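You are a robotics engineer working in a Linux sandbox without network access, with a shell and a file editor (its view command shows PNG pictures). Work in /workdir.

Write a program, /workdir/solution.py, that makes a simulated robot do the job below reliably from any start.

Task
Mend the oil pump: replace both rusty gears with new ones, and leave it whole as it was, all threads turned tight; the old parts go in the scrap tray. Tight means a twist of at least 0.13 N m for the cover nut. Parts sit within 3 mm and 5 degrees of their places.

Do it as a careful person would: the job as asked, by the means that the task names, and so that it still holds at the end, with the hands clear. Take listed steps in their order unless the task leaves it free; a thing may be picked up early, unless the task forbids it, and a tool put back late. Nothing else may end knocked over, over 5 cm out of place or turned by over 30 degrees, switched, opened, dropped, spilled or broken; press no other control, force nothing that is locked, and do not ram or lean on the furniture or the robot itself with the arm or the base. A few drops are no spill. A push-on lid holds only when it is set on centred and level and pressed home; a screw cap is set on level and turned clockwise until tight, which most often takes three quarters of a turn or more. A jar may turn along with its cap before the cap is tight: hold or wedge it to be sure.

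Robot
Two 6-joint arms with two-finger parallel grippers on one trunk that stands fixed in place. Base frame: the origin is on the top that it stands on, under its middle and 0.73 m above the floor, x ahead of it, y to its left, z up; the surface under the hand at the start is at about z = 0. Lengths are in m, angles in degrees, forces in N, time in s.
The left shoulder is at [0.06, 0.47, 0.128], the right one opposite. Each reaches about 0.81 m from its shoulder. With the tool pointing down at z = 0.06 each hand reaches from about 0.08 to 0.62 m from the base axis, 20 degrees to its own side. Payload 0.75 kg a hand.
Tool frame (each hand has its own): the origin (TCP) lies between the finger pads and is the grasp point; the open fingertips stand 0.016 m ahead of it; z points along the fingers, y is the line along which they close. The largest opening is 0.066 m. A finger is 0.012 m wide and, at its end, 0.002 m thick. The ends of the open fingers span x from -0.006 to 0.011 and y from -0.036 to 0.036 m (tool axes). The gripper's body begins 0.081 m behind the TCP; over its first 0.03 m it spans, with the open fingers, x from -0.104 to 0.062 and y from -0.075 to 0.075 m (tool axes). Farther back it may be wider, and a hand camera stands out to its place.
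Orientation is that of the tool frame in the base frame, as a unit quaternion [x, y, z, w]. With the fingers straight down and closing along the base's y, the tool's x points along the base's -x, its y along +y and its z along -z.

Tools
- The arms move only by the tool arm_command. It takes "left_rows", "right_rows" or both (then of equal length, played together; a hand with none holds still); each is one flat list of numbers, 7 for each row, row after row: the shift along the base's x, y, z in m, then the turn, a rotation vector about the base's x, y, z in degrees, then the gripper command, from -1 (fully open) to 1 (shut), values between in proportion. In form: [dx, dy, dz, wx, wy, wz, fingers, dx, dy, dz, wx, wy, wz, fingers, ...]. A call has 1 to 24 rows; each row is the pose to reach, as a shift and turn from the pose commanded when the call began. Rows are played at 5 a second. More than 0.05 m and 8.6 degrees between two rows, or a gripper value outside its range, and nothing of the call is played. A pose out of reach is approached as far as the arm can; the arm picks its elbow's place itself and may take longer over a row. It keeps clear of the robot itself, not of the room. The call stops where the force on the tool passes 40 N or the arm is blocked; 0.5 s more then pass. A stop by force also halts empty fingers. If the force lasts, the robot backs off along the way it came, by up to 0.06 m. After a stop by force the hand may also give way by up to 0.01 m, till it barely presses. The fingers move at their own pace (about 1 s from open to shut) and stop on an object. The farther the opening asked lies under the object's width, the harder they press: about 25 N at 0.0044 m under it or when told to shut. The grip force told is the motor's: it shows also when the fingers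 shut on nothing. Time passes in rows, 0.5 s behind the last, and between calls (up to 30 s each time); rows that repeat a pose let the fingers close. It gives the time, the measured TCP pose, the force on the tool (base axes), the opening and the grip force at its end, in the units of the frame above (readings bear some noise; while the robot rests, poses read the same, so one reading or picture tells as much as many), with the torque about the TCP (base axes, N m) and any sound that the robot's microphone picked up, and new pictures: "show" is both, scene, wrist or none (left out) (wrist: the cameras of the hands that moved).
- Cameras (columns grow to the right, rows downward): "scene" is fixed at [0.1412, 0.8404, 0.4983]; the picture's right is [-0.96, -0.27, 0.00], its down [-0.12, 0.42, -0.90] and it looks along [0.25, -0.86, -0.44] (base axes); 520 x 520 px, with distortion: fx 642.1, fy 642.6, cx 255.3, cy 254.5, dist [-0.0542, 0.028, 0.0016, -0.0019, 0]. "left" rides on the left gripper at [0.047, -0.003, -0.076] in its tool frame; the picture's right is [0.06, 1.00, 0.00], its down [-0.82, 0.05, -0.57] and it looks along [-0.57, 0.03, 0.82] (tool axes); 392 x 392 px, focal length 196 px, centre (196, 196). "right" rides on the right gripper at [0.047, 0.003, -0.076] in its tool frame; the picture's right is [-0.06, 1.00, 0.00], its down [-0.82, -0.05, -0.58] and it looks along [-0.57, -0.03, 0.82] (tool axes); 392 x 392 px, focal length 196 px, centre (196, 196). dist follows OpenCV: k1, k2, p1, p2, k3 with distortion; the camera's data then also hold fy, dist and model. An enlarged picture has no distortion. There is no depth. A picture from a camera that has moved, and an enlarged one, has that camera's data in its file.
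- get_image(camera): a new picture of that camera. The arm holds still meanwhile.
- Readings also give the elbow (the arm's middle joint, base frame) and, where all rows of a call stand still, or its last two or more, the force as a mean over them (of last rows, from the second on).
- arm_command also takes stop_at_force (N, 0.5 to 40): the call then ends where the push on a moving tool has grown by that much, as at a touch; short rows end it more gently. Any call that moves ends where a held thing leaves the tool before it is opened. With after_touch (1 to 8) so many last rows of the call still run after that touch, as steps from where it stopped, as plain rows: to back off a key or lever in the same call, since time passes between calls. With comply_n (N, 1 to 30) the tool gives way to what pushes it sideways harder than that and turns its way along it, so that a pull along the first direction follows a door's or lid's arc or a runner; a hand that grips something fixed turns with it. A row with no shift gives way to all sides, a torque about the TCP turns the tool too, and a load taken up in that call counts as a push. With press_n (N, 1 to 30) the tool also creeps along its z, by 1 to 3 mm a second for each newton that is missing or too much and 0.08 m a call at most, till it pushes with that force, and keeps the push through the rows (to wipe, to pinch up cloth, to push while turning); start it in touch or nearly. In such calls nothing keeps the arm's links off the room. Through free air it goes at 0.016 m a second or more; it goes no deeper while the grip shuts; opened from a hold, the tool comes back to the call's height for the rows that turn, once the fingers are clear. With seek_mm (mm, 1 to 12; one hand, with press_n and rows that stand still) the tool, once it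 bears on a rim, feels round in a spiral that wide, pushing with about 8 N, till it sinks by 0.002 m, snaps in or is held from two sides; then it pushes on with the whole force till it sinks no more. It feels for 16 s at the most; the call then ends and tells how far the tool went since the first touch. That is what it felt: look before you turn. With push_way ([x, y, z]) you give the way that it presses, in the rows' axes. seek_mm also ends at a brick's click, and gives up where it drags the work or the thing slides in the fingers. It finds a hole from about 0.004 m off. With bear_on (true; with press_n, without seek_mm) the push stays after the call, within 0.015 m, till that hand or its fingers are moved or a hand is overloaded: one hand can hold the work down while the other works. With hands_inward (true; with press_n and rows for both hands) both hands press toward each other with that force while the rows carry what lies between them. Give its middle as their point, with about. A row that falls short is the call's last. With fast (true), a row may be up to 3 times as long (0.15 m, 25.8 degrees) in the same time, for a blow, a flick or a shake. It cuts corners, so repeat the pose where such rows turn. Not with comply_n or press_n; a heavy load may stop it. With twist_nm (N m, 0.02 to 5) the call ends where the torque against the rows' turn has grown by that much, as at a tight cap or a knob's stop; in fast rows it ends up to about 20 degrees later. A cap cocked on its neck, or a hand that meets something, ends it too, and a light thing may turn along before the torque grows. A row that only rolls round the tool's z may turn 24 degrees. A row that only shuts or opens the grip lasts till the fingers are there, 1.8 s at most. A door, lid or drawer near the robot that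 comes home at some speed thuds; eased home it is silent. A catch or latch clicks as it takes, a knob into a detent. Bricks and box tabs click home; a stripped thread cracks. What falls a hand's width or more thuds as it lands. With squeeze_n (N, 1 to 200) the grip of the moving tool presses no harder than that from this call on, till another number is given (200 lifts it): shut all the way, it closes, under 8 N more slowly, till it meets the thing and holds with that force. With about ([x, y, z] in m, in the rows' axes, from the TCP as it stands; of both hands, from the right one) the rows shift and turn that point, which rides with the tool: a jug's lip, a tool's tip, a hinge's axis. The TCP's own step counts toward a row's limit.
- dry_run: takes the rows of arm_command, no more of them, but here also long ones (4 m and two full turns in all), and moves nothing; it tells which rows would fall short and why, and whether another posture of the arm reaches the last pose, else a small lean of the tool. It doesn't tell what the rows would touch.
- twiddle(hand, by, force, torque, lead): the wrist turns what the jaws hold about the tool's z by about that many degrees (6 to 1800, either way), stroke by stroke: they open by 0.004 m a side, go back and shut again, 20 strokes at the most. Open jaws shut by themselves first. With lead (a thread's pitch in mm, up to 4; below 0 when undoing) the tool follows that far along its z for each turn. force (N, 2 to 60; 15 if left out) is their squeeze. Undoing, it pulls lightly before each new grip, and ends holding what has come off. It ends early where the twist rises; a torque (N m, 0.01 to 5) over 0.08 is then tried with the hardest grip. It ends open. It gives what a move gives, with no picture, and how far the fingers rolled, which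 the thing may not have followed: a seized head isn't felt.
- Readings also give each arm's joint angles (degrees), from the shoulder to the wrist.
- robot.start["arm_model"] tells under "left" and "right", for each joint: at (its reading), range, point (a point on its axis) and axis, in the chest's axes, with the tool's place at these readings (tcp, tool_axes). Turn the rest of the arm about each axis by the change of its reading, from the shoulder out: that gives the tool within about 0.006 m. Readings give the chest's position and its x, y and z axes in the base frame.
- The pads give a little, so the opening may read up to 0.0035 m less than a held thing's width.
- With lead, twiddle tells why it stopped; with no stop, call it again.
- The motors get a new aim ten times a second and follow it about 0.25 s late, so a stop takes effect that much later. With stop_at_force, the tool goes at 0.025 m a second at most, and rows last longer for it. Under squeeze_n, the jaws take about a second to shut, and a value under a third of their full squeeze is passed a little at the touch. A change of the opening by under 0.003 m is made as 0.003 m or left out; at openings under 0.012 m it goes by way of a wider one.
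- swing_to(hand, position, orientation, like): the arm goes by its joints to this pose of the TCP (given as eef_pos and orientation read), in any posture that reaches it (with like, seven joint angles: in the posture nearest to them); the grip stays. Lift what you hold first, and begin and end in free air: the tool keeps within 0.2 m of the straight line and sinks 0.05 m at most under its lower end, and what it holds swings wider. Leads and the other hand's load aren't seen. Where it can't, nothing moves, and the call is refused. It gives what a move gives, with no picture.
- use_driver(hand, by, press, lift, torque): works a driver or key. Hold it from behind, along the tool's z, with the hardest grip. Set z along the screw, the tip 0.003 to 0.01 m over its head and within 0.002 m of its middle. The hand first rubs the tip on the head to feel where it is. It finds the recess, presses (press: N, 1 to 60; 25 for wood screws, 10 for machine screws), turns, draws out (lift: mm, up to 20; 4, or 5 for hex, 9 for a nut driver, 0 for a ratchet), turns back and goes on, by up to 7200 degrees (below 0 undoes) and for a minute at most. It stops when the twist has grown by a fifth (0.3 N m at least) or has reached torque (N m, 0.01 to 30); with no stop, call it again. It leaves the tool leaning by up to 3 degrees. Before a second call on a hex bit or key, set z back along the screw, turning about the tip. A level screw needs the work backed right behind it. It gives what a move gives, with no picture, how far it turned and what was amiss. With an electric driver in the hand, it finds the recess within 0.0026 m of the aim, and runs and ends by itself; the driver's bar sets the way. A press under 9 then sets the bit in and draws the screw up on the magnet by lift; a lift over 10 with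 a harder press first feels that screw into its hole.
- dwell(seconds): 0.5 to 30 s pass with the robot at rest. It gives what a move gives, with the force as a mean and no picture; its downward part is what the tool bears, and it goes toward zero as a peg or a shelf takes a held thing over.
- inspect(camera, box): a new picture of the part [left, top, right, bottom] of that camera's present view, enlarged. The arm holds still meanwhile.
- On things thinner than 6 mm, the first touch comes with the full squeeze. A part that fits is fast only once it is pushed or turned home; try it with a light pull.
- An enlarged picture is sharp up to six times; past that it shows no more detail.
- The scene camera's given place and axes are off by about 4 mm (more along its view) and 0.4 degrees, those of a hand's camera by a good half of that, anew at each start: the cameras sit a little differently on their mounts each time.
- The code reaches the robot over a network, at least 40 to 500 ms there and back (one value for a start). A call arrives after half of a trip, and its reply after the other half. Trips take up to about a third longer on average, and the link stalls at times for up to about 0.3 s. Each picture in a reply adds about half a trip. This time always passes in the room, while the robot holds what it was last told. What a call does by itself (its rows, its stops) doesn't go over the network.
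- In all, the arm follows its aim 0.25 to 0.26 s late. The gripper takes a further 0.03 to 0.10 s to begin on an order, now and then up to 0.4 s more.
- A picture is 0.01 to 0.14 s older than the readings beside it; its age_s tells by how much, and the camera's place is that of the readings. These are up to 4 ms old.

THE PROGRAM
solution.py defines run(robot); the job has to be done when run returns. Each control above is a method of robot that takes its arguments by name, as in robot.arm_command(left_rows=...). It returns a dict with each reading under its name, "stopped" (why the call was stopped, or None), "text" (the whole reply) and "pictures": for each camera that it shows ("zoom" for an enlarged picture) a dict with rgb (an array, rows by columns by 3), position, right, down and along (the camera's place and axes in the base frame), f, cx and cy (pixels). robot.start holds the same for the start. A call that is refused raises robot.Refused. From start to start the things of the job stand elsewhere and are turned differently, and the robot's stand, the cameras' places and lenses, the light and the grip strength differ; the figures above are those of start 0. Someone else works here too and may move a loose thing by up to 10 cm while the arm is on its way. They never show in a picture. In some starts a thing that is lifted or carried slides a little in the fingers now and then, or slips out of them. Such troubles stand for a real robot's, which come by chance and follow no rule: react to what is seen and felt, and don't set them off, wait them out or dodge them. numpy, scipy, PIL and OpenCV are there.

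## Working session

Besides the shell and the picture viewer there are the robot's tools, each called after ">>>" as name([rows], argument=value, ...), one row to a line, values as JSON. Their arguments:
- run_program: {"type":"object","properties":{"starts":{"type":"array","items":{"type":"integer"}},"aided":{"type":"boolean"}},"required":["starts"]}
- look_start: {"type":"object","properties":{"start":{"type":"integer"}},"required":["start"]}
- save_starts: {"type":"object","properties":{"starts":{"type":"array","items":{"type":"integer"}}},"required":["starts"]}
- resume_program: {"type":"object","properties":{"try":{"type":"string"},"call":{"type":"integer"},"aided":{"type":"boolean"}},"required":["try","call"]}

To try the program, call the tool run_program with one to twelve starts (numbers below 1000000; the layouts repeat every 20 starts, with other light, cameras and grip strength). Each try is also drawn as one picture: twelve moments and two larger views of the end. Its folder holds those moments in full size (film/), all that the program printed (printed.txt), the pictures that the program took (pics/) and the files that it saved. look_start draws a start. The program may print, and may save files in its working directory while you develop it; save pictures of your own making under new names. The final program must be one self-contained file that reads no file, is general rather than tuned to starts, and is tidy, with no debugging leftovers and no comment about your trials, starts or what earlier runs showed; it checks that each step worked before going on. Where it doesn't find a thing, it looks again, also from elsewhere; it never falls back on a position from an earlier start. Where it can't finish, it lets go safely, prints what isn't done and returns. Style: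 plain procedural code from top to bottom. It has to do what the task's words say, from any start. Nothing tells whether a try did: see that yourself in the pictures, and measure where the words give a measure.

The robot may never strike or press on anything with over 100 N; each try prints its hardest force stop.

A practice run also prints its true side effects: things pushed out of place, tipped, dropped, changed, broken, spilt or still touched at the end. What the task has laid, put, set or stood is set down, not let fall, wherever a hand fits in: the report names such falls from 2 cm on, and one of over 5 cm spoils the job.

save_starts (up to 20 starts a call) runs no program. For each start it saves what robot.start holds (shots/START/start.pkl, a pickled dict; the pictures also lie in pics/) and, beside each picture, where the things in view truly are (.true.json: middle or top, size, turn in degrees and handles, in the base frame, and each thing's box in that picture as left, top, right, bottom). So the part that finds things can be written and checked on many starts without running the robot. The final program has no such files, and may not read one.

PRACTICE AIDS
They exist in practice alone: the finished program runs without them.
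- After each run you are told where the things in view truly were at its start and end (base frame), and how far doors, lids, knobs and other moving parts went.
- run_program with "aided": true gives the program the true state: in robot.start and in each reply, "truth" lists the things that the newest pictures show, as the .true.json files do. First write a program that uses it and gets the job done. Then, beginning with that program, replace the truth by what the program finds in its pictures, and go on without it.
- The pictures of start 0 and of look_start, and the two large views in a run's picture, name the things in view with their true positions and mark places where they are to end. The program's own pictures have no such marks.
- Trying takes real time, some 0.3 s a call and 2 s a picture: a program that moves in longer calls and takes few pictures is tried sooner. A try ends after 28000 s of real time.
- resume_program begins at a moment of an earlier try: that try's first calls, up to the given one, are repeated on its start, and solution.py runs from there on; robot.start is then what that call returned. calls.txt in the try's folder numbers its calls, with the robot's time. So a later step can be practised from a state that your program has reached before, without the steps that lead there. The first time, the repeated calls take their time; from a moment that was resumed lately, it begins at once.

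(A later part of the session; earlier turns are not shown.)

```bash
cd /workdir && cat src/60_look.py src/70_plan.py
```

```text
# ---------------------------------------------------------------- looking

WHOLE, UPPER_LEFT, UPPER_RIGHT = (0, 0, 392, 392), (0, 0, 220, 220), (172, 0, 392, 220)
AHEAD = (48, 0, 344, 296)
STANDING = spread([0.02, 0.02, 0.0005], [0.2, 0.2, 30])
LOOSE = spread([0.02, 0.02, 0.008], [4, 4, 30])
CELL = 0.004
CELLS = lattice([0.6, 0.6, 0], CELL).reshape(301, 301, 3)


def look(arm, box=AHEAD):
    """An enlarged picture of the hand camera, with the camera's believed pose."""
    view = view_of(arm.robot.inspect(camera=arm.name, box=[int(v) for v in box])["pictures"]["zoom"])
    take_reading(arm, view.told @ inv(arm.told_mount), arm.joints)
    view.pose = tool_pose(arm) @ arm.mount
    view.fingers = placed(finger_solids(arm.width), inv(arm.mount))
    for side in (1, -1):
        corners = apply(inv(arm.mount), (FINGER_CORNERS + [0, arm.width / 2, 0]) * [1, side, 1])
        cv2.fillConvexPoly(view.clear, cv2.convexHull(project(view, corners).astype(np.int32)), 0)
    return view


def look_at(arm, thing, margin):
    """A picture of a thing and of a margin round it."""
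    corners = np.vstack([np.c_[thing.kind.rim, np.full(len(thing.kind.rim), z)] for z in (0, thing.kind.height)])
    points = apply(inv(tool_pose(arm) @ arm.mount) @ thing.pose, corners)
    pixels = project(arm.lens, points)
    size = int(np.clip(np.ptp(pixels, axis=0).max() + 2 * margin * arm.lens.focal / points[:, 2].mean(), 80, 392))
    corner = np.clip((pixels.min(0) + pixels.max(0) - size) // 2, 0, 392 - size)
    return look(arm, (*corner, *(corner + size)))


def calibrate_mount(arm, view):
    """Find how the camera sits on the hand from where it sees the fingers."""
    edges = finger_edges(arm.width)
    expected = inv(arm.told_mount)
    start, _ = best_match(view, lambda eye: edges, [expected], lattice([0.008] * 3, 0.0008))
    pose, _, found = fit_model(view, lambda eye: edges, expected, spread(0.01, 0.02), start=start,
                               widths=(2, 1.4, 1, 0.7))
    if found > 0.6:
        arm.mount = inv(pose)
    return found > 0.6


def sight(arm, view, model, place, doubt, solids, start, widths):
    """Fit a model that should stand at place, give or take doubt, and correct the arm's belief by it.

    Gives where the model stands, or None if the picture does not show it.
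    """
    slopes = about(place) @ error_slopes(arm)
    before = slopes @ arm.doubt @ slopes.T + doubt
    seen, after, found = fit_model(view, model, inv(view.pose) @ place, before, solids, start, widths)
    if found < 0.55:
        return None
    gain = arm.doubt @ slopes.T @ inv(before)
    for _ in range(3):
        miss = twist_of(inv(place) @ tool_pose(arm) @ arm.mount @ seen)
        arm.errors -= gain @ miss
        place = place @ frame(*(doubt @ inv(before) @ miss).reshape(2, 3))
    arm.doubt -= gain @ (before - after) @ gain.T
    view.pose = tool_pose(arm) @ arm.mount
    return place


def solids_of(shop, but=()):
    return [solid for thing in shop.things if not any(thing is other for other in but)
            for solid in placed(thing.kind.solids, thing.pose)]


def sight_pump(shop, arm, view):
    """Fit the pump in a picture; tells whether it was there."""
    on = norm(shop.cover.pose[:3, 3] - (0, 0, BODY_TOP)) < 0.003
    model = closed_pump_edges if on else open_pump_edges
    expected = inv(view.pose)
    solids = view.fingers + placed(solids_of(shop, [shop.cover] * int(on)), expected)
    slopes = error_slopes(arm)
    start = None
    if np.trace((slopes @ arm.doubt @ slopes.T)[:2, :2]) > 0.003 ** 2:
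        poses = [expected @ flat(0, 0, z, yaw) for z in (-0.01, 0, 0.01) for yaw in (-5, -2.5, 0, 2.5, 5)]
        start, _ = best_match(view, model, poses, lattice([0.05, 0.05, 0], 0.0025) @ expected[:3, :3].T, solids, 2.0)
    return sight(arm, view, model, np.eye(4), np.zeros((6, 6)), solids, start, (4, 3, 2, 1.4, 1, 0.7)) is not None


def recognise(shop, arm, thing, span, doubt=STANDING):
    """Measure a thing that should be within span of its place; tells whether it is."""
    kind, view = thing.kind, look_at(arm, thing, span + 0.004)
    back = inv(view.pose)
    solids = view.fingers + placed(PUMP_SOLIDS + solids_of(shop, [thing]), back)
    reach = min(kind.period / 2, 2000 * span)
    poses = [back @ thing.pose @ flat(0, 0, z, yaw) for z in (-span / 3, 0, span / 3)
             for yaw in np.arange(-(reach // kind.yaw_step), reach // kind.yaw_step + 1) * kind.yaw_step]
    start, _ = best_match(view, kind.edges, poses, lattice([span, span, 0], span / 16) @ back[:3, :3].T, solids, 2.0)
    pose = sight(arm, view, kind.edges, thing.pose, doubt, solids, start, (3, 2, 1.4, 1))
    if pose is not None:
        thing.pose = pose
    return pose is not None


def measure_hold(arm):
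    """Find how the load sits in the fingers."""
    load, kind = arm.load, arm.load.kind
    view = look_at(arm, load, 0.01)
    expected = inv(arm.mount) @ arm.hold
    pose, _, found = fit_model(view, kind.edges, expected, spread(0.002, 1.5), view.fingers, None, (4, 3, 2, 1.4, 1))
    if found < 0.6:
        pad = frame(kind.pad)
        poses = [inv(arm.mount) @ pad @ frame(turn=(0, tilt, 0)) @ inv(pad) @ arm.hold @ flat(0, 0, 0, yaw)
                 for tilt in range(-30, 31, 5) for yaw in (-kind.period / 3, 0, kind.period / 3)]
        start, _ = best_match(view, kind.edges, poses, lattice([0.008, 0, 0.008], 0.0005) @ arm.mount[:3, :3],
                              view.fingers, 2.0)
        pose, _, found = fit_model(view, kind.edges, start, spread(0.002, 4), view.fingers, None, (3, 2, 1.4, 1))
    if found > 0.5:
        arm.hold = arm.mount @ pose
        load.pose = tool_pose(arm) @ arm.hold
    return found > 0.5


def search(view, model, poses, centre, span, step, blur):
    """The best match on each tile of the table around centre, as (score, pose), best first."""
    back, tile = inv(view.pose), 32 * step
    shifts = lattice([tile / 2, tile / 2, 0], step) @ back[:3, :3].T
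    hits = []
    for middle in lattice([span + tile / 2, span + tile / 2, 0], tile) + (*centre, 0):
        pixel = project(view, apply(back, middle))
        if (np.abs(pixel / len(view.image) - 0.5) < 0.6).all():
            pose, score = best_match(view, model, [back @ flat(*middle) @ pose for pose in poses], shifts,
                                     blur=blur, most=100)
            hits.append((score, view.pose @ pose))
    return sorted(hits, key=lambda hit: -hit[0])


def detect(view, kind, taken):
    """Things of a kind that stand in a picture away from the taken places, as (quality, pose)."""
    poses = [flat(0, 0, 0, yaw) for yaw in range(0, kind.period, kind.yaw_step)]
    hits = [(score, pose) for score, pose in search(view, kind.edges, poses, view.pose[:2, 3], 0.3, kind.step, kind.blur)
            if all(apart(pose, other) > 0.015 for other in taken)]
    results = []
    for score, pose in hits[:3]:
        pose, _, found = fit_model(view, kind.edges, inv(view.pose) @ pose, spread([0.003, 0.003, 0.006], [2, 2, 8]),
                                   view.fingers, widths=(1.4, 1, 0.7))
        pose = view.pose @ pose
        if found > 0.52:
            results.append((found * score, flat(*pose[:2, 3], 0, yaw_of(pose))))
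    return sorted(results, key=lambda result: -result[0])


def bare_table(view):
    """Which cells of the table a picture shows as part of its largest plain patch."""
    tensor = edge_tensor(view, 1.3)
    plain = (tensor[..., 0] + tensor[..., 2] < 0.25) * view.clear
    plain = cv2.morphologyEx(plain, cv2.MORPH_OPEN, np.ones((7, 7), np.uint8))
    _, patches, sizes, _ = cv2.connectedComponentsWithStats(plain, connectivity=4)
    largest = (patches == 1 + sizes[1:, cv2.CC_STAT_AREA].argmax()).astype(np.uint8)
    pixels = project(view, apply(inv(view.pose), CELLS))
    return (sample(largest, pixels) > 0) & in_picture(view, pixels)


def depth_into(cells):
    """For each cell, how far inside the marked cells it lies; below zero, how far outside."""
    inside, outside = (cv2.distanceTransform(mask.astype(np.uint8), cv2.DIST_L2, 5) for mask in (cells, ~cells))
    return (inside - outside) * CELL


def on_map(values, points):
    return sample(values, (points[None, :, :2] - CELLS[0, 0, :2]) / CELL)[0]


# ---------------------------------------------------------------- choosing places and ways

CRUISE = 0.094


def cramp(shop, arm, pose, width, thing=None):
    """How closely the hand, at a pose, comes to things: 0 is roomy, infinite is touching."""
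    own = hand_points(width)
    points = apply(pose, own)
    solids = PUMP_SOLIDS + placed(ROBOT_SOLIDS, footing(arm)) + solids_of(shop, [thing])
    share = np.minimum(room(points, solids), points[:, 2]) / np.minimum(0.001 + 0.12 * (TIP - own[:, 2]), 0.015)
    if share.min() < 0:
        return np.inf
    over_tall = (on_map(shop.tall, points) + 0.015)[points[:, 2] < 0.28].max(initial=0)
    return 10 * max(0, 1 - share.min()) ** 2 + (over_tall / 0.02) ** 2


def strain(arm, pose):
    """How awkward a pose is for an arm: 0 is easy, infinite is out of reach."""
    if norm(pose[:2, 3] - apply(footing(arm), arm.pivots[0])[:2]) > 0.72:
        return np.inf
    joints = readings_for(arm, pose)
    if joints is None or joints[2] < 32 or (np.abs(joints - arm.limits.mean(1)) > np.ptp(arm.limits, axis=1) / 2 - 12).any():
        return np.inf
    return max(0, (70 - joints[2]) / 20) ** 2 + (joints[5] / 150) ** 2 + (joints[3] / 45) ** 2


def cruising(pose, hang):
    """The pose raised until what hangs so far under the tool clears the pump."""
    return raised(pose, max(0, CRUISE + hang - pose[2, 3]))


def effort(shop, arm, pose, thing, hang):
    """What it costs to bring the hand down to a pose with a thing between its fingers."""
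    cost = strain(arm, cruising(pose, hang))
    return cost + cramp(shop, arm, pose, thing.kind.opening, thing) if cost < np.inf else cost


def grip_on(thing, heading, lean):
    pad = apply(thing.pose, (0, 0, thing.kind.grip_height))
    return hand_down(pad, yaw_of(thing.pose) + heading, lean) @ inv(frame(thing.kind.pad))


def choose_place(shop, arm, thing, hold, places):
    """The easiest of some places for a thing held so, with its cost; earlier ones are preferred."""
    hang = inv(hold)[2, 3]
    costs = [effort(shop, arm, place @ inv(hold), thing, hang) + 0.02 * rank for rank, place in enumerate(places)]
    return min(costs), places[int(np.argmin(costs))]


def choose_grip(shop, thing, places):
    """The arm, heading and lean with which a thing is best taken, and then brought to one of the places."""
    kind, options = thing.kind, []
    for arm in shop.arms:
        for lean in kind.leans:
            costs = [effort(shop, arm, grip_on(thing, heading, lean), thing, kind.grip_height + 0.0125)
                     for heading in kind.headings]
            for index in np.argsort(costs)[:2]:
                cost, heading = costs[index] + abs(lean) / 15 + 0.5 * (arm is not shop.busy), kind.headings[index]
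                if places and cost < min([option[0] for option in options], default=np.inf):
                    cost += choose_place(shop, arm, thing, inv(grip_on(thing, heading, lean)) @ thing.pose, places)[0]
                options.append((cost, arm, heading, lean))
    cost, *grip = min(options, key=lambda option: option[0])
    if cost == np.inf:
        raise Stuck(f"no hand can get at the {kind.name}")
    return grip


def free_places(shop, arm, thing):
    """Roomy places on the bare table within an arm's reach, the nearest to the pump first."""
    solids, shoulder = solids_of(shop, [thing]), apply(footing(arm), arm.pivots[0])
    rim, places = np.c_[thing.kind.rim, np.full(len(thing.kind.rim), 0.005)], []
    for point in lattice([0.3, 0.3, 0], 0.015):
        reach = norm(point[:2] - shoulder[:2])
        if not 0.2 < reach < 0.54 or apply(inv(footing(arm)), point)[0] < 0.06:
            continue
        for yaw in range(0, thing.kind.period, 90):
            points = apply(flat(*point, yaw), rim)
            space = min(-on_map(shop.clutter, points).max(), room(points, solids).min())
            if space > 0.012:
                cost = norm(point) + 6 * max(0, 0.035 - space) + 2 * max(0, reach - 0.48) + yaw / 3000
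                places.append((cost, flat(*point, yaw)))
    if not places:
        raise Stuck(f"there is no room on the table for the {thing.kind.name}")
    best = sorted(places, key=lambda place: place[0])[:24:2]
    return [place @ flat(0, 0, 0, yaw) for _, place in best for yaw in range(0, 360, max(60, thing.kind.period))]


def fly(shop, arm, goal, speed=0.18):
    """Take the hand up, across and down to a pose, by way of open space if it would come close to things."""
    here = tool_pose(arm)
    if apart(here, goal) > 0.015 or norm(gap(goal, here)[3:]) > 25:
        hang = here[2, 3] - arm.load.pose[2, 3] if arm.load else TIP
        start, end = cruising(here, hang), cruising(goal, hang)
        way = [start, end]
        cramps = [cramp(shop, arm, tool_pose(arm, joints), arm.width, arm.load)
                  for joints in straight_path(arm, start, end, speed)]
        if max(cramps) > max(cramps[0], cramps[-1]) + 3:
            middle = apply(inv(footing(arm)), (start[:3, 3] + end[:3, 3]) / 2)
            hub = apply(footing(arm), (0.22, middle[1], max(start[2, 3], end[2, 3])))
            way[1:1] = [nudged(pose, hub - pose[:3, 3]) for pose in (start, end)]
    else:
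        way = []
    for stop, following in zip(way, way[1:] + [goal]):
        if min(norm(gap(stop, other) * [1000, 1000, 250, 1, 1, 1]) for other in (tool_pose(arm), following)) > 2:
            move(arm, stop, speed)
    if move(arm, goal, speed)["stopped"]:
        move(arm, goal, speed / 2)
    if norm(gap(goal, tool_pose(arm))[:3]) > 0.025:
        raise Stuck(f"the {arm.name} arm is held up")


def stand_by(shop, arm):
    side = np.sign(arm.pivots[0, 1])
    fly(shop, arm, footing(arm) @ hand_down((0.27, 0.44 * side, 0.28), -30 * side), 0.22)


def travel(shop, arm, goal):
    """Take a hand to a pose, with the other one out of the way."""
    if shop.busy is not arm:
        stand_by(shop, shop.busy)
        shop.busy = arm
    fly(shop, arm, goal)


def go_and_see(shop, point, distance, arms):
    """Point a hand's camera at a point from above; gives the arm, or None if none can."""
    options = []
    for arm in arms:
        for heading in range(0, 360, 30):
            for lean in (0, 20):
                pose = hand_down(point, heading, lean) @ frame((0, 0, -distance))
                cost = strain(arm, pose) + lean / 15 + (arm is not shop.busy)
                if cost < np.inf:
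                    cost += cramp(shop, arm, pose, OPEN) + abs(wrapped(heading - heading_of(tool_pose(arm)))) / 180
                    options.append((cost, arm, pose))
    cost, arm, pose = min(options, key=lambda option: option[0], default=(np.inf, None, None))
    if cost == np.inf:
        return None
    travel(shop, arm, pose)
    return arm
```

```bash
cd /workdir && cat src/80_work.py
```

```text
# ---------------------------------------------------------------- finding things

NOWHERE = flat(0, 0, -1)


def add_thing(shop, kind, pose, rusty=False):
    thing = SimpleNamespace(kind=kind, pose=pose, rusty=rusty)
    shop.things.append(thing)
    return thing


def places_taken(shop, thing):
    return shop.false_alarms + [other.pose for other in shop.things if other.kind is thing.kind and other is not thing]


def hunt(shop, thing):
    """Look for a thing from place after place, beginning where it was last known to be."""
    kind, last = thing.kind, thing.pose
    thing.pose = NOWHERE
    arms = [shop.busy] if shop.busy.load else shop.arms
    points = apply(footing(shop.busy), lattice([0.24, 0.44, 0], 0.04) + (0.25, 0, 0))
    points = points[np.argsort(norm(points[:, :2] - last[:2, 3], axis=1))]
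    margin = norm(kind.rim, axis=1).max()
    for distance in (kind.seen_from, 0.8 * kind.seen_from):
        unseen = np.ones(len(points), bool)
        for index, point in enumerate(points):
            if not unseen[index] or on_map(shop.tall, point[None])[0] > 0:
                continue
            arm = go_and_see(shop, point + (0, 0, kind.height), distance, arms)
            if arm is None:
                continue
            view = look(arm, WHOLE if kind is TRAY else AHEAD)
            for _, pose in detect(view, kind, places_taken(shop, thing))[:1]:
                yaw = yaw_of(last) + wrapped(yaw_of(pose) - yaw_of(last), kind.period)
                thing.pose = flat(*pose[:3, 3], yaw)
                return
            rims = apply(inv(view.pose), points[:, None] + np.c_[ngon(0, 0, margin, 4), np.full(4, kind.height)])
            unseen &= ~((sample(view.clear, project(view, rims)) > 0).all(1) & (rims[..., 2].max(1) < 2.2 * distance))
    raise Stuck(f"the {kind.name} is nowhere to be seen")


def find_pump(shop, arm):
    """Make the pump's frame the one that everything is reckoned in."""
    for x, y in ((0.24, -0.12), (0.24, -0.24), (0.24, 0.0), (0.16, -0.12), (0.32, -0.12)):
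        move(arm, hand_down((x, y, 0.28), 90))
        view = look(arm, WHOLE)
        poses = [flat(0, 0, 0, yaw) for yaw in range(-135, -44, 6)]
        score, pose = search(view, closed_pump_edges, poses, (0.24, 0), 0.16, 0.004, 1.5)[0]
        arm.base = inv(pose)
        view.pose = tool_pose(arm) @ arm.mount
        if score > 0.44 and sight_pump(shop, arm, view):
            return
        arm.base = np.eye(4)
    raise Stuck("the pump is nowhere to be seen")


def survey(shop):
    """Get to know both arms on the pump, map the table and find the tray and the new gears."""
    left, right = shop.arms
    stand_by(shop, left)
    find_pump(shop, right)
    left.base = footing(right)
    bare, gears, trays = np.zeros(CELLS.shape[:2], bool), [], []
    for arm, side in ((right, -1), (left, 1)):
        if not any(go_and_see(shop, (0, 0, BODY_TOP), distance, [arm]) and sight_pump(shop, arm, look(arm))
                   for distance in (0.13, 0.17, 0.1)):
            raise Stuck(f"the {arm.name} hand does not see the pump")
        for y, z in ((0.03, 0.22), (0.13, 0.28), (0.25, 0.28), (0.38, 0.28)):
            travel(shop, arm, footing(arm) @ hand_down((0.24, side * y, z), -90 * side))
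            view = look(arm, WHOLE)
            sight_pump(shop, arm, view)
            trays += detect(view, TRAY, []) if arm is left else []
            for box in (UPPER_LEFT, UPPER_RIGHT):
                view = look(arm, box)
                bare |= bare_table(view)
                gears += detect(view, GEAR, [gear.pose for gear in shop.old_gears])
    bare = cv2.morphologyEx(bare.astype(np.uint8), cv2.MORPH_CLOSE, np.ones((3, 3), np.uint8)) > 0
    shop.clutter = depth_into(~bare)
    shop.tall = depth_into(~bare & (depth_into(shop.clutter > 0.085) > -0.12))
    first_of(shop, shop.tray, trays)
    for gear in shop.new_gears:
        first_of(shop, gear, gears)


def first_of(shop, thing, sightings):
    """Take a thing to be at the best sighting that is not yet taken, or else hunt for it."""
    fresh = [(quality, pose) for quality, pose in sightings
             if all(apart(pose, other) > 0.03 for other in places_taken(shop, thing))]
    if fresh:
        thing.pose = max(fresh, key=lambda sighting: sighting[0])[1]
    else:
        hunt(shop, thing)


# ---------------------------------------------------------------- handling parts

def on_pump(pose):
    return room(pose[None, :3, 3] * [1, 1, 0], PUMP_SOLIDS[:1])[0] < 0.001


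def on_stud(nut):
    return min(apart(nut.pose, flat(x, 0)) for x in (STUD_X, -STUD_X)) < 0.004


def take_hold(shop, thing, places=()):
    """Look at a thing from above and from close by, and shut a hand on it; gives the arm."""
    kind = thing.kind
    arm, heading, lean = choose_grip(shop, thing, places)
    open_to(arm, kind.opening)
    travel(shop, arm, cruising(raised(grip_on(thing, heading, lean), 0.02), TIP))
    if on_pump(thing.pose):
        sight_pump(shop, arm, look(arm))
    planned = thing.pose
    if not recognise(shop, arm, thing, 0.016):
        raise Lost(f"the {kind.name} is not in its place")
    heading -= wrapped(yaw_of(thing.pose) - yaw_of(planned)) * (kind is GEAR)
    move(arm, raised(grip_on(thing, heading, lean), 0.003), speed=0.08)
    if not recognise(shop, arm, thing, 0.005):
        raise Lost(f"the {kind.name} is not between the fingers")
    settle(arm, grip_on(thing, heading, lean), 0.0013, spot=kind.pad)
    set_fingers(arm, 0)
    if abs(arm.width - kind.width) > 0.003:
        raise Lost(f"the fingers missed the {kind.name}")
    return arm


def lift(arm, thing):
    """Draw a gripped thing straight up, clear of the pump, and see how it sits in the hand."""
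    here = tool_pose(arm)
    arm.load, arm.hold = thing, inv(here) @ thing.pose
    goal = cruising(here, here[2, 3] - thing.pose[2, 3])
    move(arm, goal, speed=0.05 if on_pump(thing.pose) else 0.1)
    if goal[2, 3] - tool_pose(arm)[2, 3] > 0.012:
        raise Stuck(f"the {thing.kind.name} does not come free")
    measure_hold(arm)


def let_go(arm):
    """Open the fingers on a load that rests on something."""
    kind, arm.load = arm.load.kind, None
    rest(arm)
    set_fingers(arm, kind.opening)


def back_off(arm):
    move(arm, cruising(raised(tool_pose(arm), 0.02), TIP), speed=0.1)


def set_down(shop, arm, places):
    """Stand the load on the table or in the tray, at the easiest of some places."""
    thing = arm.load
    cost, place = choose_place(shop, arm, thing, arm.hold, places)
    if cost == np.inf:
        raise Stuck(f"the {thing.kind.name} cannot be set down")
    travel(shop, arm, raised(place @ inv(arm.hold), 0.02))
    measure_hold(arm)
    move(arm, raised(place @ inv(arm.hold), 0.008), speed=0.06)
    lower(arm, place @ inv(arm.hold))
    let_go(arm)
    thing.pose = flat(*thing.pose[:2, 3], place[2, 3], yaw_of(thing.pose))
    back_off(arm)
    if not recognise(shop, arm, thing, 0.01):
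        raise Lost(f"the {thing.kind.name} did not stay where it was set down")


def fit_in(shop, arm, places, entry, slack):
    """Bring the load home on the pump; it meets its guides at entry above its place."""
    thing = arm.load
    cost, place = choose_place(shop, arm, thing, arm.hold, places)
    if cost == np.inf:
        raise Stuck(f"the {thing.kind.name} cannot be brought to its place")
    travel(shop, arm, raised(place @ inv(arm.hold), CRUISE - place[2, 3]))
    measure_hold(arm)
    sight_pump(shop, arm, look(arm))
    for shift in np.vstack([np.zeros((2, 2)), ngon(0, 0, 0.0015, 4), ngon(0, 0, 0.0028, 6, 30)]):
        move(arm, raised(place @ inv(arm.hold), entry + 0.004), speed=0.06)
        measure_hold(arm)
        sight_pump(shop, arm, look(arm))
        goal = nudged(place, (*shift, 0)) @ inv(arm.hold)
        settle(arm, raised(goal, entry + 0.003), spot=arm.hold[:3, 3])
        if lower(arm, goal) < slack:
            return place
    raise Stuck(f"the {thing.kind.name} does not go into its place")


def is_home(shop, arm, thing, place, within):
    """Whether a picture shows a thing sitting level in its place."""
    sight_pump(shop, arm, look(arm))
    thing.pose = place
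    if not recognise(shop, arm, thing, 0.008, LOOSE):
        return False
    if norm(thing.pose[:3, 3] - place[:3, 3]) > within or tilt_of(thing.pose) > 4:
        return False
    thing.pose = flat(*place[:3, 3], yaw_of(thing.pose))
    return True


# ---------------------------------------------------------------- screwing

def stroke(arm, nut, angle, **options):
    """Turn a gripped nut, anticlockwise for angles above zero, and keep track of it."""
    before = wrist(arm)
    reply = roll(arm, angle, **options)
    turned = before - wrist(arm)
    nut.pose = nut.pose @ flat(0, 0, turned / 360 * PITCH, turned)
    nut.pose[2, 3] = np.clip(nut.pose[2, 3], COVER_TOP, NUT_FREE)
    return reply


def regrip(shop, arm, nut, way):
    """Open, wind the wrist back for a long stroke that way, and take the nut by its flats again."""
    open_to(arm, NUT.opening)
    back = 60 * ((WRIST_ROOM + 10 - way * wrist(arm)) // 60)
    if back > 0:
        roll(arm, -way * back)
    for _ in range(3):
        heading = heading_of(tool_pose(arm)) - yaw_of(nut.pose)
        settle(arm, grip_on(nut, heading - wrapped(heading - 30, 60), 0), 0.0013, 0.0016, NUT.pad)
        set_fingers(arm, 0)
        if abs(arm.width - NUT.width) < 0.0015:
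            return
        set_fingers(arm, NUT.opening)
        if not recognise(shop, arm, nut, 0.012, LOOSE):
            break
    raise Lost("the fingers missed the nut")


def unscrew(shop, arm, nut):
    """Turn a gripped nut off its stud, till a light pull lifts it."""
    to_go = (NUT_FREE - nut.pose[2, 3]) / PITCH * 360 + 140
    while to_go > -1500:
        angle = min(wrist(arm) + WRIST_ROOM, max(to_go, 120))
        if angle > 10:
            stroke(arm, nut, angle, rise=min(angle / 360 * PITCH, NUT_FREE - nut.pose[2, 3]))
            to_go -= angle
        if to_go < 10:
            here = tool_pose(arm)
            move(arm, raised(here, 0.006), speed=0.03, least=np.inf)
            if tool_pose(arm)[2, 3] - here[2, 3] > 0.0035:
                nut.pose = tool_pose(arm) @ inv(here) @ nut.pose
                return
            rest(arm)
        regrip(shop, arm, nut, 1)
    raise Stuck("a cover nut does not come off")


def twist_on(arm, reply):
    return abs(reply[arm.name + "_moment"][2])


def screw_down(shop, arm, nut):
    """Run a gripped nut down its stud and turn it tight."""
    to_go, drag = (nut.pose[2, 3] - COVER_TOP) / PITCH * 360, []
    while to_go > -1500:
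        angle = WRIST_ROOM - wrist(arm)
        slow = to_go - angle < 200
        if slow and to_go > 300:
            slow, angle = False, to_go - 240
        if angle > 20:
            reply = stroke(arm, nut, -angle, step=5 if slow else 23, twist_nm=0.11 if slow else 0.2,
                           rise=-angle / 360 * PITCH * (not slow))
            to_go -= angle
            if not reply["stopped"]:
                drag.append(twist_on(arm, reply))
            elif tighten(arm, nut, min(drag, default=0.05)):
                return
        regrip(shop, arm, nut, -1)
    raise Stuck("a cover nut does not get tight")


def tighten(arm, nut, drag):
    """Turn in small steps till the twist, over and above the drag, is well past what is asked."""
    for _ in range(16):
        if wrist(arm) > WRIST_ROOM + 15:
            break
        if twist_on(arm, stroke(arm, nut, -3)) > drag + 0.21:
            return True
    return False


# ---------------------------------------------------------------- the steps of the job

def put_aside(shop, thing):
    arm = take_hold(shop, thing)
    if thing.kind is NUT and on_stud(thing):
        unscrew(shop, arm, thing)
    lift(arm, thing)
    set_down(shop, arm, free_places(shop, arm, thing))


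def tray_places(shop, gear):
    others = solids_of(shop, [gear, shop.tray])
    spots = [shop.tray.pose @ flat(x, y, TRAY_FLOOR) for x in (0.03, -0.03) for y in (0.012, -0.012)]
    return [spot @ flat(0, 0, 0, yaw) for spot in spots if room(raised(spot, 0.02)[None, :3, 3], others)[0] > 0.028
            for yaw in range(0, 360, 45)]


def scrap(shop, gear):
    arm = take_hold(shop, gear, tray_places(shop, gear))
    lift(arm, gear)
    place = choose_place(shop, arm, gear, arm.hold, tray_places(shop, gear))[1]
    travel(shop, arm, raised(place @ inv(arm.hold), CRUISE + 0.03))
    if not recognise(shop, arm, shop.tray, 0.02):
        hunt(shop, shop.tray)
    set_down(shop, arm, tray_places(shop, gear))


def fit_gear(shop, gear, seat):
    places = [seat @ flat(0, 0, 0, yaw) for yaw in range(0, 360, GEAR.period)]
    arm = take_hold(shop, gear, places)
    lift(arm, gear)
    place = fit_in(shop, arm, places, BODY_TOP - GEAR_SEAT - 0.014, 0.004)
    let_go(arm)
    back_off(arm)
    if not is_home(shop, arm, gear, place, 0.002):
        raise Lost("the new gear is not seated")


def fit_cover(shop, cover):
    place = flat(0, 0, BODY_TOP)
    arm = take_hold(shop, cover, [place])
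    lift(arm, cover)
    fit_in(shop, arm, [place], STUD_TOP - BODY_TOP, 0.003)
    let_go(arm)
    back_off(arm)
    if not is_home(shop, arm, cover, place, 0.002):
        raise Lost("the cover is not seated")


def fit_nut(shop, nut, x):
    places = [flat(x, 0, NUT_FREE, yaw) for yaw in range(0, 360, 30)]
    arm = take_hold(shop, nut, places)
    if not on_stud(nut):
        lift(arm, nut)
        fit_in(shop, arm, places, STUD_TOP - NUT_FREE, 0.0025)
        arm.load, nut.pose = None, flat(x, 0, NUT_FREE, yaw_of(nut.pose))
    screw_down(shop, arm, nut)
    rest(arm)
    set_fingers(arm, NUT.opening)
    back_off(arm)
    if not is_home(shop, arm, nut, flat(x, 0, COVER_TOP, yaw_of(nut.pose)), 0.002):
        raise Lost("the nut is not down on the cover")


def attempt(shop, step, thing, *arguments):
    """Do a step with a part; when the part gets lost, find it and begin the step again."""
    for _ in range(6):
        try:
            return step(shop, thing, *arguments)
        except Lost as trouble:
            print(f"{trouble}; looking for it")
            arm, shop.busy.load = shop.busy, None
            set_fingers(arm, thing.kind.opening)
            back_off(arm)
            if not (on_pump(thing.pose) and recognise(shop, arm, thing, 0.016, LOOSE)):
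                hunt(shop, thing)
    raise Stuck(f"the {thing.kind.name} keeps getting lost")


def open_shop(robot):
    arms = [make_arm(robot, name) for name in ("left", "right")]
    nowhere = np.full(CELLS.shape[:2], -1, np.float32)
    shop = SimpleNamespace(arms=arms, busy=arms[1], things=[], false_alarms=[], clutter=nowhere, tall=nowhere)
    for arm in arms:
        arm.lens = view_of(robot.start["pictures"][arm.name])
        calibrate_mount(arm, arm.lens) or calibrate_mount(arm, look(arm, WHOLE))
    shop.seats = [flat(-BORE_X, 0, GEAR_SEAT), flat(BORE_X, 0, GEAR_SEAT, 18)]
    shop.cover = add_thing(shop, COVER, flat(0, 0, BODY_TOP))
    shop.nuts = [add_thing(shop, NUT, flat(x, 0, COVER_TOP)) for x in (-STUD_X, STUD_X)]
    shop.old_gears = [add_thing(shop, GEAR, seat, rusty=True) for seat in shop.seats]
    shop.new_gears = [add_thing(shop, GEAR, NOWHERE) for _ in shop.seats]
    shop.tray = add_thing(shop, TRAY, NOWHERE)
    return shop


def give_up(shop):
    """Set down what is held, open the hand and take it away."""
    arm = shop.busy
    try:
        if arm.load:
            back_off(arm)
            set_down(shop, arm, free_places(shop, arm, arm.load))
    except (Stuck, Lost, arm.robot.Refused):
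        pass
    arm.load = None
    set_fingers(arm, max(arm.width, NUT.opening))
    back_off(arm)


def run(robot):
    shop = open_shop(robot)
    steps = [*[("take off a cover nut", put_aside, nut) for nut in shop.nuts],
             ("take off the cover", put_aside, shop.cover),
             *[("scrap a rusty gear", scrap, gear) for gear in shop.old_gears],
             *[("fit a new gear", fit_gear, gear, seat) for gear, seat in zip(shop.new_gears, shop.seats)],
             ("put the cover back", fit_cover, shop.cover),
             *[("tighten a cover nut", fit_nut, nut, x) for nut, x in zip(shop.nuts[::-1], (STUD_X, -STUD_X))]]
    try:
        survey(shop)
        while steps:
            attempt(shop, *steps[0][1:])
            steps.pop(0)
        stand_by(shop, shop.busy)
        print("The pump is mended.")
    except (Stuck, robot.Refused) as trouble:
        print(f"Stopped: {trouble}. Not done: {'; '.join(step[0] for step in steps) or 'nothing'}.")
        give_up(shop)
```

```bash
cd /workdir && cat dev/dbg.py dev/full.py dev/sum.py dev/rp.py dev/lib.py; ls runs; nproc; free -m
```

```text
# ================= development only
import pickle as _pk
np.set_printoptions(precision=2, suppress=True, linewidth=200)
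LOG=[]; _TXT=[]; RESUME=None; SPY=None
def note(*a):
    _TXT.append(' '.join(str(x) for x in a))
def mm(t): return (np.asarray(t)*([1000]*3+[1]*3)[:len(t)]).round(2)
def _close(a,b):
    try: return all(a[k]==b[k] or np.allclose(a[k],b[k],atol=2e-3) for k in a) and set(a)==set(b)
    except Exception: return False
class Spy:
    def __init__(s,robot):
        global SPY; SPY=s
        s.r=robot; s.start=robot.start; s.Refused=robot.Refused; s.t=0; s.old=[]; s.warned=False
        if RESUME:
            s.old=_pk.load(open('/workdir/runs/%s/log.pkl'%RESUME[0],'rb'))[:RESUME[1]+1]; s.start=s.old[0][2]
        LOG.append(('start',{},s.start))
    def __getattr__(s,name):
        def f(**kw):
            if len(LOG)<len(s.old):
                n0,kw0,r=s.old[len(LOG)]
                if n0!=name: raise RuntimeError('replay differs at %d: %s vs %s'%(len(LOG),name,n0))
                if not s.warned and not _close(kw,kw0): s.warned=True; note('REPLAY ARGS DIFFER from',len(LOG)); print('replay args differ from',len(LOG))
                kw=kw0
                if len(LOG)==len(s.old)-1: note('======= LIVE')
            else: r=getattr(s.r,name)(**kw)
            LOG.append((name,kw,r)); s.t=r.get('time_s',s.t)
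            if r.get('stopped'): note('#',len(LOG)-1,'STOPPED',r['stopped'])
            for l in r['text'].split('\n'):
                if ':' in l and (l.split(':')[0] in r) and ('_' in l.split(':')[0] or l.startswith(('chest','left joints','right joints'))): continue
                if name!='inspect' and l.strip(): note('#',len(LOG)-1,name,l)
            return r
        return f
def dump():
    _pk.dump(LOG,open('log.pkl','wb')); open('notes.txt','w').write('\n'.join(_TXT)+'\n')
def things(r,name): return [t for t in r['truth'] if t['name']==name]
_run=run
def run(robot):
    import traceback
    try: experiment(Spy(robot))
    except Exception: note(traceback.format_exc()); print(traceback.format_exc()[-600:])
    dump()
import time as _time
_P=None; _FOUND=[0]; SHOP=None; VIEWS={}
def _ps(p): return '(%.1f %.1f %.1f y%.1f t%.1f)'%(*(p[:3,3]*1000),yaw_of(p),tilt_of(p))
def _truth(thing):
    r=next((l[2] for l in LOG[::-1] if l[0]=='inspect'),{})
    if _P is None or 'truth' not in r: return ''
    name={'nut':'cover nut','cover':'pump cover','scrap tray':'scrap tray'}.get(thing.kind.name) or ('rusty gear' if thing.rusty else 'bright gear')
    c=apply(thing.pose,(0,0,thing.kind.height/2)); T=[(apply(inv(_P),t['centre'])-c,t) for t in things(r,name) if 'centre' in t]
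    if not T: return 'TRUTH none'
    d,t=min(T,key=lambda x:norm(x[0])); return 'ERR %s y%.0f tilt %s'%((-d*1000).round(1),wrapped(yaw_of(thing.pose)-t['yaw']+yaw_of(_P),thing.kind.period),t.get('tilt'))
def _wrap(name,after=None,before=None):
    f=globals()[name]
    def g(*a,**k):
        b=before(*a,**k) if before else None; t0=_time.process_time()
        r=f(*a,**k)
        if after:
            s=after(r,b,*a,**k); dt=_time.process_time()-t0
            if s is not None: note('#%d t%.0f'%(len(LOG)-1,SPY.t),name,s,'cpu %.1f'%dt if dt>1.5 else '')
        return r
    globals()[name]=g
def _fm(r,b,*a,**k): _FOUND[0]=round(float(r[2]),2)
def _lk(r,b,*a,**k): VIEWS[len(LOG)-1]=r
def _os(r,b,*a):
    global SHOP; SHOP=r
def _hand(a): T=tool_pose(a); return '%s (%.1f %.1f %.1f) h%.0f lean%.0f q%s'%(a.name[0],*(T[:3,3]*1000),wrapped(heading_of(T)),180-tilt_of(T),a.joints.round().astype(int).tolist())
def _rd(a): r=next(l[2] for l in LOG[::-1] if a.name+'_moment' in l[2]); return 'w%.1f F%s M%s'%(a.width*1000,r[a.name+'_contact_force'],r[a.name+'_moment'])
_wrap('fit_model',_fm); _wrap('look',_lk); _wrap('open_shop',_os)
_wrap('calibrate_mount',lambda r,b,a,v:'%s %s %s'%(r,_FOUND[0],mm(a.mount[:3,3]-a.told_mount[:3,3])))
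_wrap('sight_pump',lambda r,b,s,a,v:'%s %s moved %s'%(r,_FOUND[0],mm(gap(tool_pose(a),b)).round(1)),lambda s,a,v:tool_pose(a))
_wrap('recognise',lambda r,b,s,a,t,*x:'%s %s %s %s %s'%(t.kind.name,r,_FOUND[0],_ps(t.pose),_truth(t)))
_wrap('measure_hold',lambda r,b,a:'%s %s change %s %s %s'%(r,_FOUND[0],mm(gap(a.hold,b)).round(1),_ps(a.load.pose),_truth(a.load)),lambda a:a.hold)
_wrap('detect',lambda r,b,v,k,t:' '.join('%s %.2f %s'%(k.name,q,_ps(p)) for q,p in r) or None)
_wrap('choose_grip',lambda r,b,s,t,p:'%s %s %s'%(r[0].name,r[1],r[2]))
_wrap('fly',lambda r,b,s,a,g,*x:'%s miss %s calls %d'%(_hand(a),mm(gap(g,tool_pose(a))).round(1),len(LOG)-b),lambda *a:len(LOG))
_wrap('settle',lambda r,b,a,g,*x,**k:'%s calls %d miss %s'%(r,len(LOG)-b,mm(gap(g,tool_pose(a))).round(1)),lambda *a,**k:len(LOG))
_wrap('lower',lambda r,b,a,g,*x:'above %.1f calls %d miss %s %s'%(r*1000,len(LOG)-b,mm(gap(g,tool_pose(a))).round(1),_rd(a)),lambda *a:len(LOG))
_wrap('stroke',lambda r,b,a,n,ang,**k:'%.0f z%.1f %s %s'%(ang,n.pose[2,3]*1000,_hand(a),_rd(a)))
_wrap('take_hold',lambda r,b,*a:_hand(r)+' '+_rd(r))
_wrap('lift',lambda r,b,a,t:_hand(a)+' '+_rd(a))
_wrap('first_of',lambda r,b,s,t,x:t.kind.name+_ps(t.pose))
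_wrap('hunt',lambda r,b,s,t:t.kind.name+_ps(t.pose)+_truth(t))
_wrap('free_places',lambda r,b,*a:_ps(r[0]))
_wrap('attempt',lambda r,b,s,st,t,*x:'DONE',lambda s,st,t,*x:note('=====',len(LOG)-1,st.__name__,t.kind.name))
_gu=give_up
def give_up(shop):
    import traceback; note('GIVE UP',traceback.format_exc()[-900:]); _gu(shop)
import builtins
def print(*a): note('PRINT #%d'%(len(LOG)-1),*a); builtins.print(*a)
def experiment(robot):
    global _P
    if 'truth' in robot.start:
        cv=things(robot.start,'pump cover')[0]; _P=flat(*cv['centre'][:2],0,cv['yaw'])
        note('TRUE',[(t['name'],mm(apply(inv(_P),t['centre'])).round().tolist()) for t in robot.start['truth'] if t['name'] in('bright gear','scrap tray')])
    _run(robot); print('t',SPY.t,'calls',len(LOG))
import sys,re,glob,numpy as np
for d in sorted(glob.glob('/workdir/runs/%s_*/notes.txt'%sys.argv[1])):
    L=open(d).read().split('\n'); print('---',d.split('/')[-2])
    def col(p,k): return [float(l.split(p)[1].split()[k]) for l in L if p in l]
    st=[int(re.search(r' t(\d+)',l).group(1)) for l in L if 'attempt DONE' in l]; print(' steps',np.diff([0]+st).tolist())
    se=col(' settle ',2); print(' settle n',len(se),'mean %.1f'%np.mean(se or [0]),'fail',sum(' settle False' in l for l in L),'| min found',{k:min(col('recognise %s '%k,1) or [9]) for k in('nut','gear','cover')},'hold',min(col('measure_hold ',1) or [9]),'pump',sorted(col('sight_pump ',1))[:5])
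    step=''
    for l in L:
        if l.startswith('====='): step=l.split()[2]
        if ' measure_hold ' in l:
            c=np.array(re.search(r'change \[(.*?)\]',l).group(1).split(),float)
            if np.linalg.norm(c[:3])>2.3 or np.linalg.norm(c[3:])>3 or 'False' in l: print(' ',step,l[:150])
        if ' lower ' in l and abs(float(l.split('above')[1].split()[0]))>3: print(' ',step,l[:120])
        if 'STOPPED' in l and 'torque grew' not in l or 'PRINT' in l and 'mended' not in l or 'out of reach' in l or 'Error' in l or ' hunt ' in l:
            if len(sys.argv)>2 or 'looking for it' not in l and ' hunt ' not in l: print(' ',step,l[:130])
from lib import *
import os
def replay(run,n=None,keep=lambda i:True,hook=None):
    """replay a run with its own solution.py; returns views by call number and the globals"""
    g={'__name__':'sol'}; exec(open(f'/workdir/runs/{run}/solution.py').read(),g); g['RESUME']=(run,n or 10**6); views={}; trace={}
    old=g['look']; oact=g['act']; g['VIEWS']=type('D',(),{'__setitem__':lambda *a:None})()
    def look(arm,*a,**k):
        v=old(arm,*a,**k); i=len(g['LOG'])-1
        if keep(i): v.mount=arm.mount; v.hold=arm.hold; v.width=arm.width; v.truth=g['LOG'][-1][2].get('truth'); views[i]=v
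        return v
    def act(arm,*a,**k):
        r=oact(arm,*a,**k); trace[len(g['LOG'])-1]=(g['tool_pose'](arm),arm.joints.copy(),arm.hold); return r
    g['look']=look; g['act']=act
    if hook: hook(g)
    try: g['experiment'](g['Spy'](SimpleNamespace(start=None,Refused=KeyError)))
    except AttributeError as e: pass
    return views,trace,g
import glob,pickle,sys
exec(''.join(open(f).read() for f in sorted(glob.glob('/workdir/src/*.py'))))
sys.path.insert(0,'/workdir/dev')
from mont import mont,plot
np.set_printoptions(precision=2,suppress=True,linewidth=200)
def mm(t): return (np.asarray(t)*([1000]*3+[1]*3)[:len(t)]).round(2)
def load(run): return pickle.load(open(f'/workdir/runs/{run}/log.pkl','rb'))
def things(r,name): return [t for t in r['truth'] if t['name']==name]
def reading(r,h):
    p=frame(r[h+'_eef_pos']); p[:3,:3]=Rotation.from_quat(r[h+'_orientation']).as_matrix(); return p
def replay_views(run,expfile,n=None):
    """run the experiment offline on its log and collect the views"""
    g=dict(globals()); src=''.join(open(f).read() for f in sorted(glob.glob('/workdir/src/*.py')))+''.join(open('/workdir/dev/'+f).read() for f in ['dbg.py']+expfile)
    exec(src,g); g['RESUME']=(run,n or 10**6); views={}
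    old=g['look']
    def look(arm,*a,**k):
        v=old(arm,*a,**k); v.arm=arm; v.mount=arm.mount; v.truth=g['LOG'][-1][2].get('truth'); views[len(g['LOG'])-1]=v; return v
    g['look']=look
    try: g['experiment'](g['Spy'](SimpleNamespace(start=None,Refused=KeyError)))
    except AttributeError as e: print('end',e)
    return views,g
def topdown(view,pose,z,half,res,cx=0,cy=0):
    n=int(2*half/res); xs=(np.arange(n)+.5)*res-half; X,Y=np.meshgrid(xs+cx,-xs+cy)
    return sample(view.image,project(view,apply(pose,np.dstack([X,Y,np.full_like(X,z)]))))
def draw(view,edges,pose,scale=2,col=(0,255,0),im=None):
    if im is None: im=cv2.resize(np.clip(view.image[...,::-1],0,255).astype(np.uint8),None,fx=scale,fy=scale,interpolation=cv2.INTER_CUBIC)
    for p in (project(view,apply(pose,edges[:,:3]))+.5)*scale-.5: cv2.circle(im,(int(round(p[0])),int(round(p[1]))),1,col,-1)
    return im
def bundle(items,make,params,free=None,widths=(3,2,1.4,1,.7,.7),prior=1.0):
    """items: (view, expected pose in camera, doubt, solids); make(params)(eye)-> edges (unfiltered), mask"""
    params=dict(params); free=free or list(params); p0=dict(params); poses=[it[1] for it in items]; K=len(free)
    for width in widths:
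        H=np.eye(K)/prior**2; b=np.array([(p0[k]-params[k])/prior**2 for k in free]); fs=[]
        for n,(v,exp,doubt,solids) in enumerate(items):
            def model(eye): e,m=make(params)(eye); return e[m]
            poses[n],cov,f=fit_model(v,model,exp,doubt,solids,poses[n],(width,)); fs.append(round(f,2)); pose=poses[n]; eye=inv(pose)[:3,3]
            e,m=make(params)(eye); pts=apply(pose,e[:,:3]); m=m&in_picture(v,project(v,pts))&~hidden(pts,np.zeros(3),solids); e=e[m]
            nr,pl,w=edges_nearby(v,e,pose,int(3*width+1)); f=lambda e,p:(nr*project(v,apply(p,e[:,:3]))).sum(1)
            r0=f(e,pose); ms=pl-r0[:,None]; vo=w*np.exp(-.5*(ms/width)**2); t=vo.sum(1); miss=(vo*ms).sum(1)/(t+1e-12); W=t/(t+.15)
            A=np.array([(f(make({**params,k:params[k]+.01})(eye)[0][m],pose)-r0)/.01 for k in free]).T
            st=np.array([1e-5]*3+[.01]*3); B=np.array([(f(e,pose@frame(*(np.eye(6)[j]*st).reshape(2,3)))-r0)/st[j] for j in range(6)]).T
            Hb=inv(B.T*W@B+inv(doubt)); C=A.T*W@B
            H+=A.T*W@A-C@Hb@C.T; b+=A.T*W@miss-C@Hb@(B.T*W@miss-inv(doubt)@twist_of(inv(exp)@pose))
        d=np.linalg.solve(H,b)
        for k,x in zip(free,d): params[k]+=x
    sd=np.sqrt(np.diag(inv(H)))
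    print(' '.join(f'{k}={params[k]:.2f}({s:.2f})' for k,s in zip(free,sd)),fs)
    return params,poses
def true_pose(t,P,height):
    return inv(P)@flat(t['centre'][0],t['centre'][1],t['centre'][2]-height/2,t['yaw'])
def show(items,poses,make,params,cols=3,size=520,crop=True):
    ims=[]
    for (v,_,_,solids),pose in zip(items,poses):
        def model(eye): e,m=make(params)(eye); return e[m]
        e=visible(v,model,pose,solids); px=project(v,apply(pose,e[:,:3])); c=(px.min(0)+px.max(0))/2; h=(px.max(0)-px.min(0)).max()*.6; s=size/2/h
        im=cv2.warpAffine(np.clip(v.image[...,::-1]*1.3,0,255).astype(np.uint8),np.array([[s,0,size/2-s*c[0]],[0,s,size/2-s*c[1]]]),(size,size),flags=cv2.INTER_CUBIC)
        for p in (px-c)*s+size/2: cv2.circle(im,(int(round(p[0])),int(round(p[1]))),1,(0,255,0),-1)
        ims.append(im)
    cv2.imwrite('/workdir/tmp/a.png',mont(ims,cols))
002_start3
003_start3
004_start14
004_start15
005_start0
005_start15
005_start18
005_start4
006_start3
007_start3
007_start8
008_start3
009_start3
010_start3
011_start3
011_start8
012_start3
013_start20
013_start21
013_start23
013_start24
013_start25
013_start26
013_start27
013_start28
013_start29
013_start30
013_start31
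014_start13
014_start16
014_start3
014_start6
015_start40
015_start41
015_start42
015_start43
015_start44
015_start45
015_start47
015_start48
015_start51
015_start53
015_start56
015_start59
2
               total        used        free      shared  buff/cache   available
Mem:            3984         331        3695          13         163        3653
Swap:              0           0           0
```

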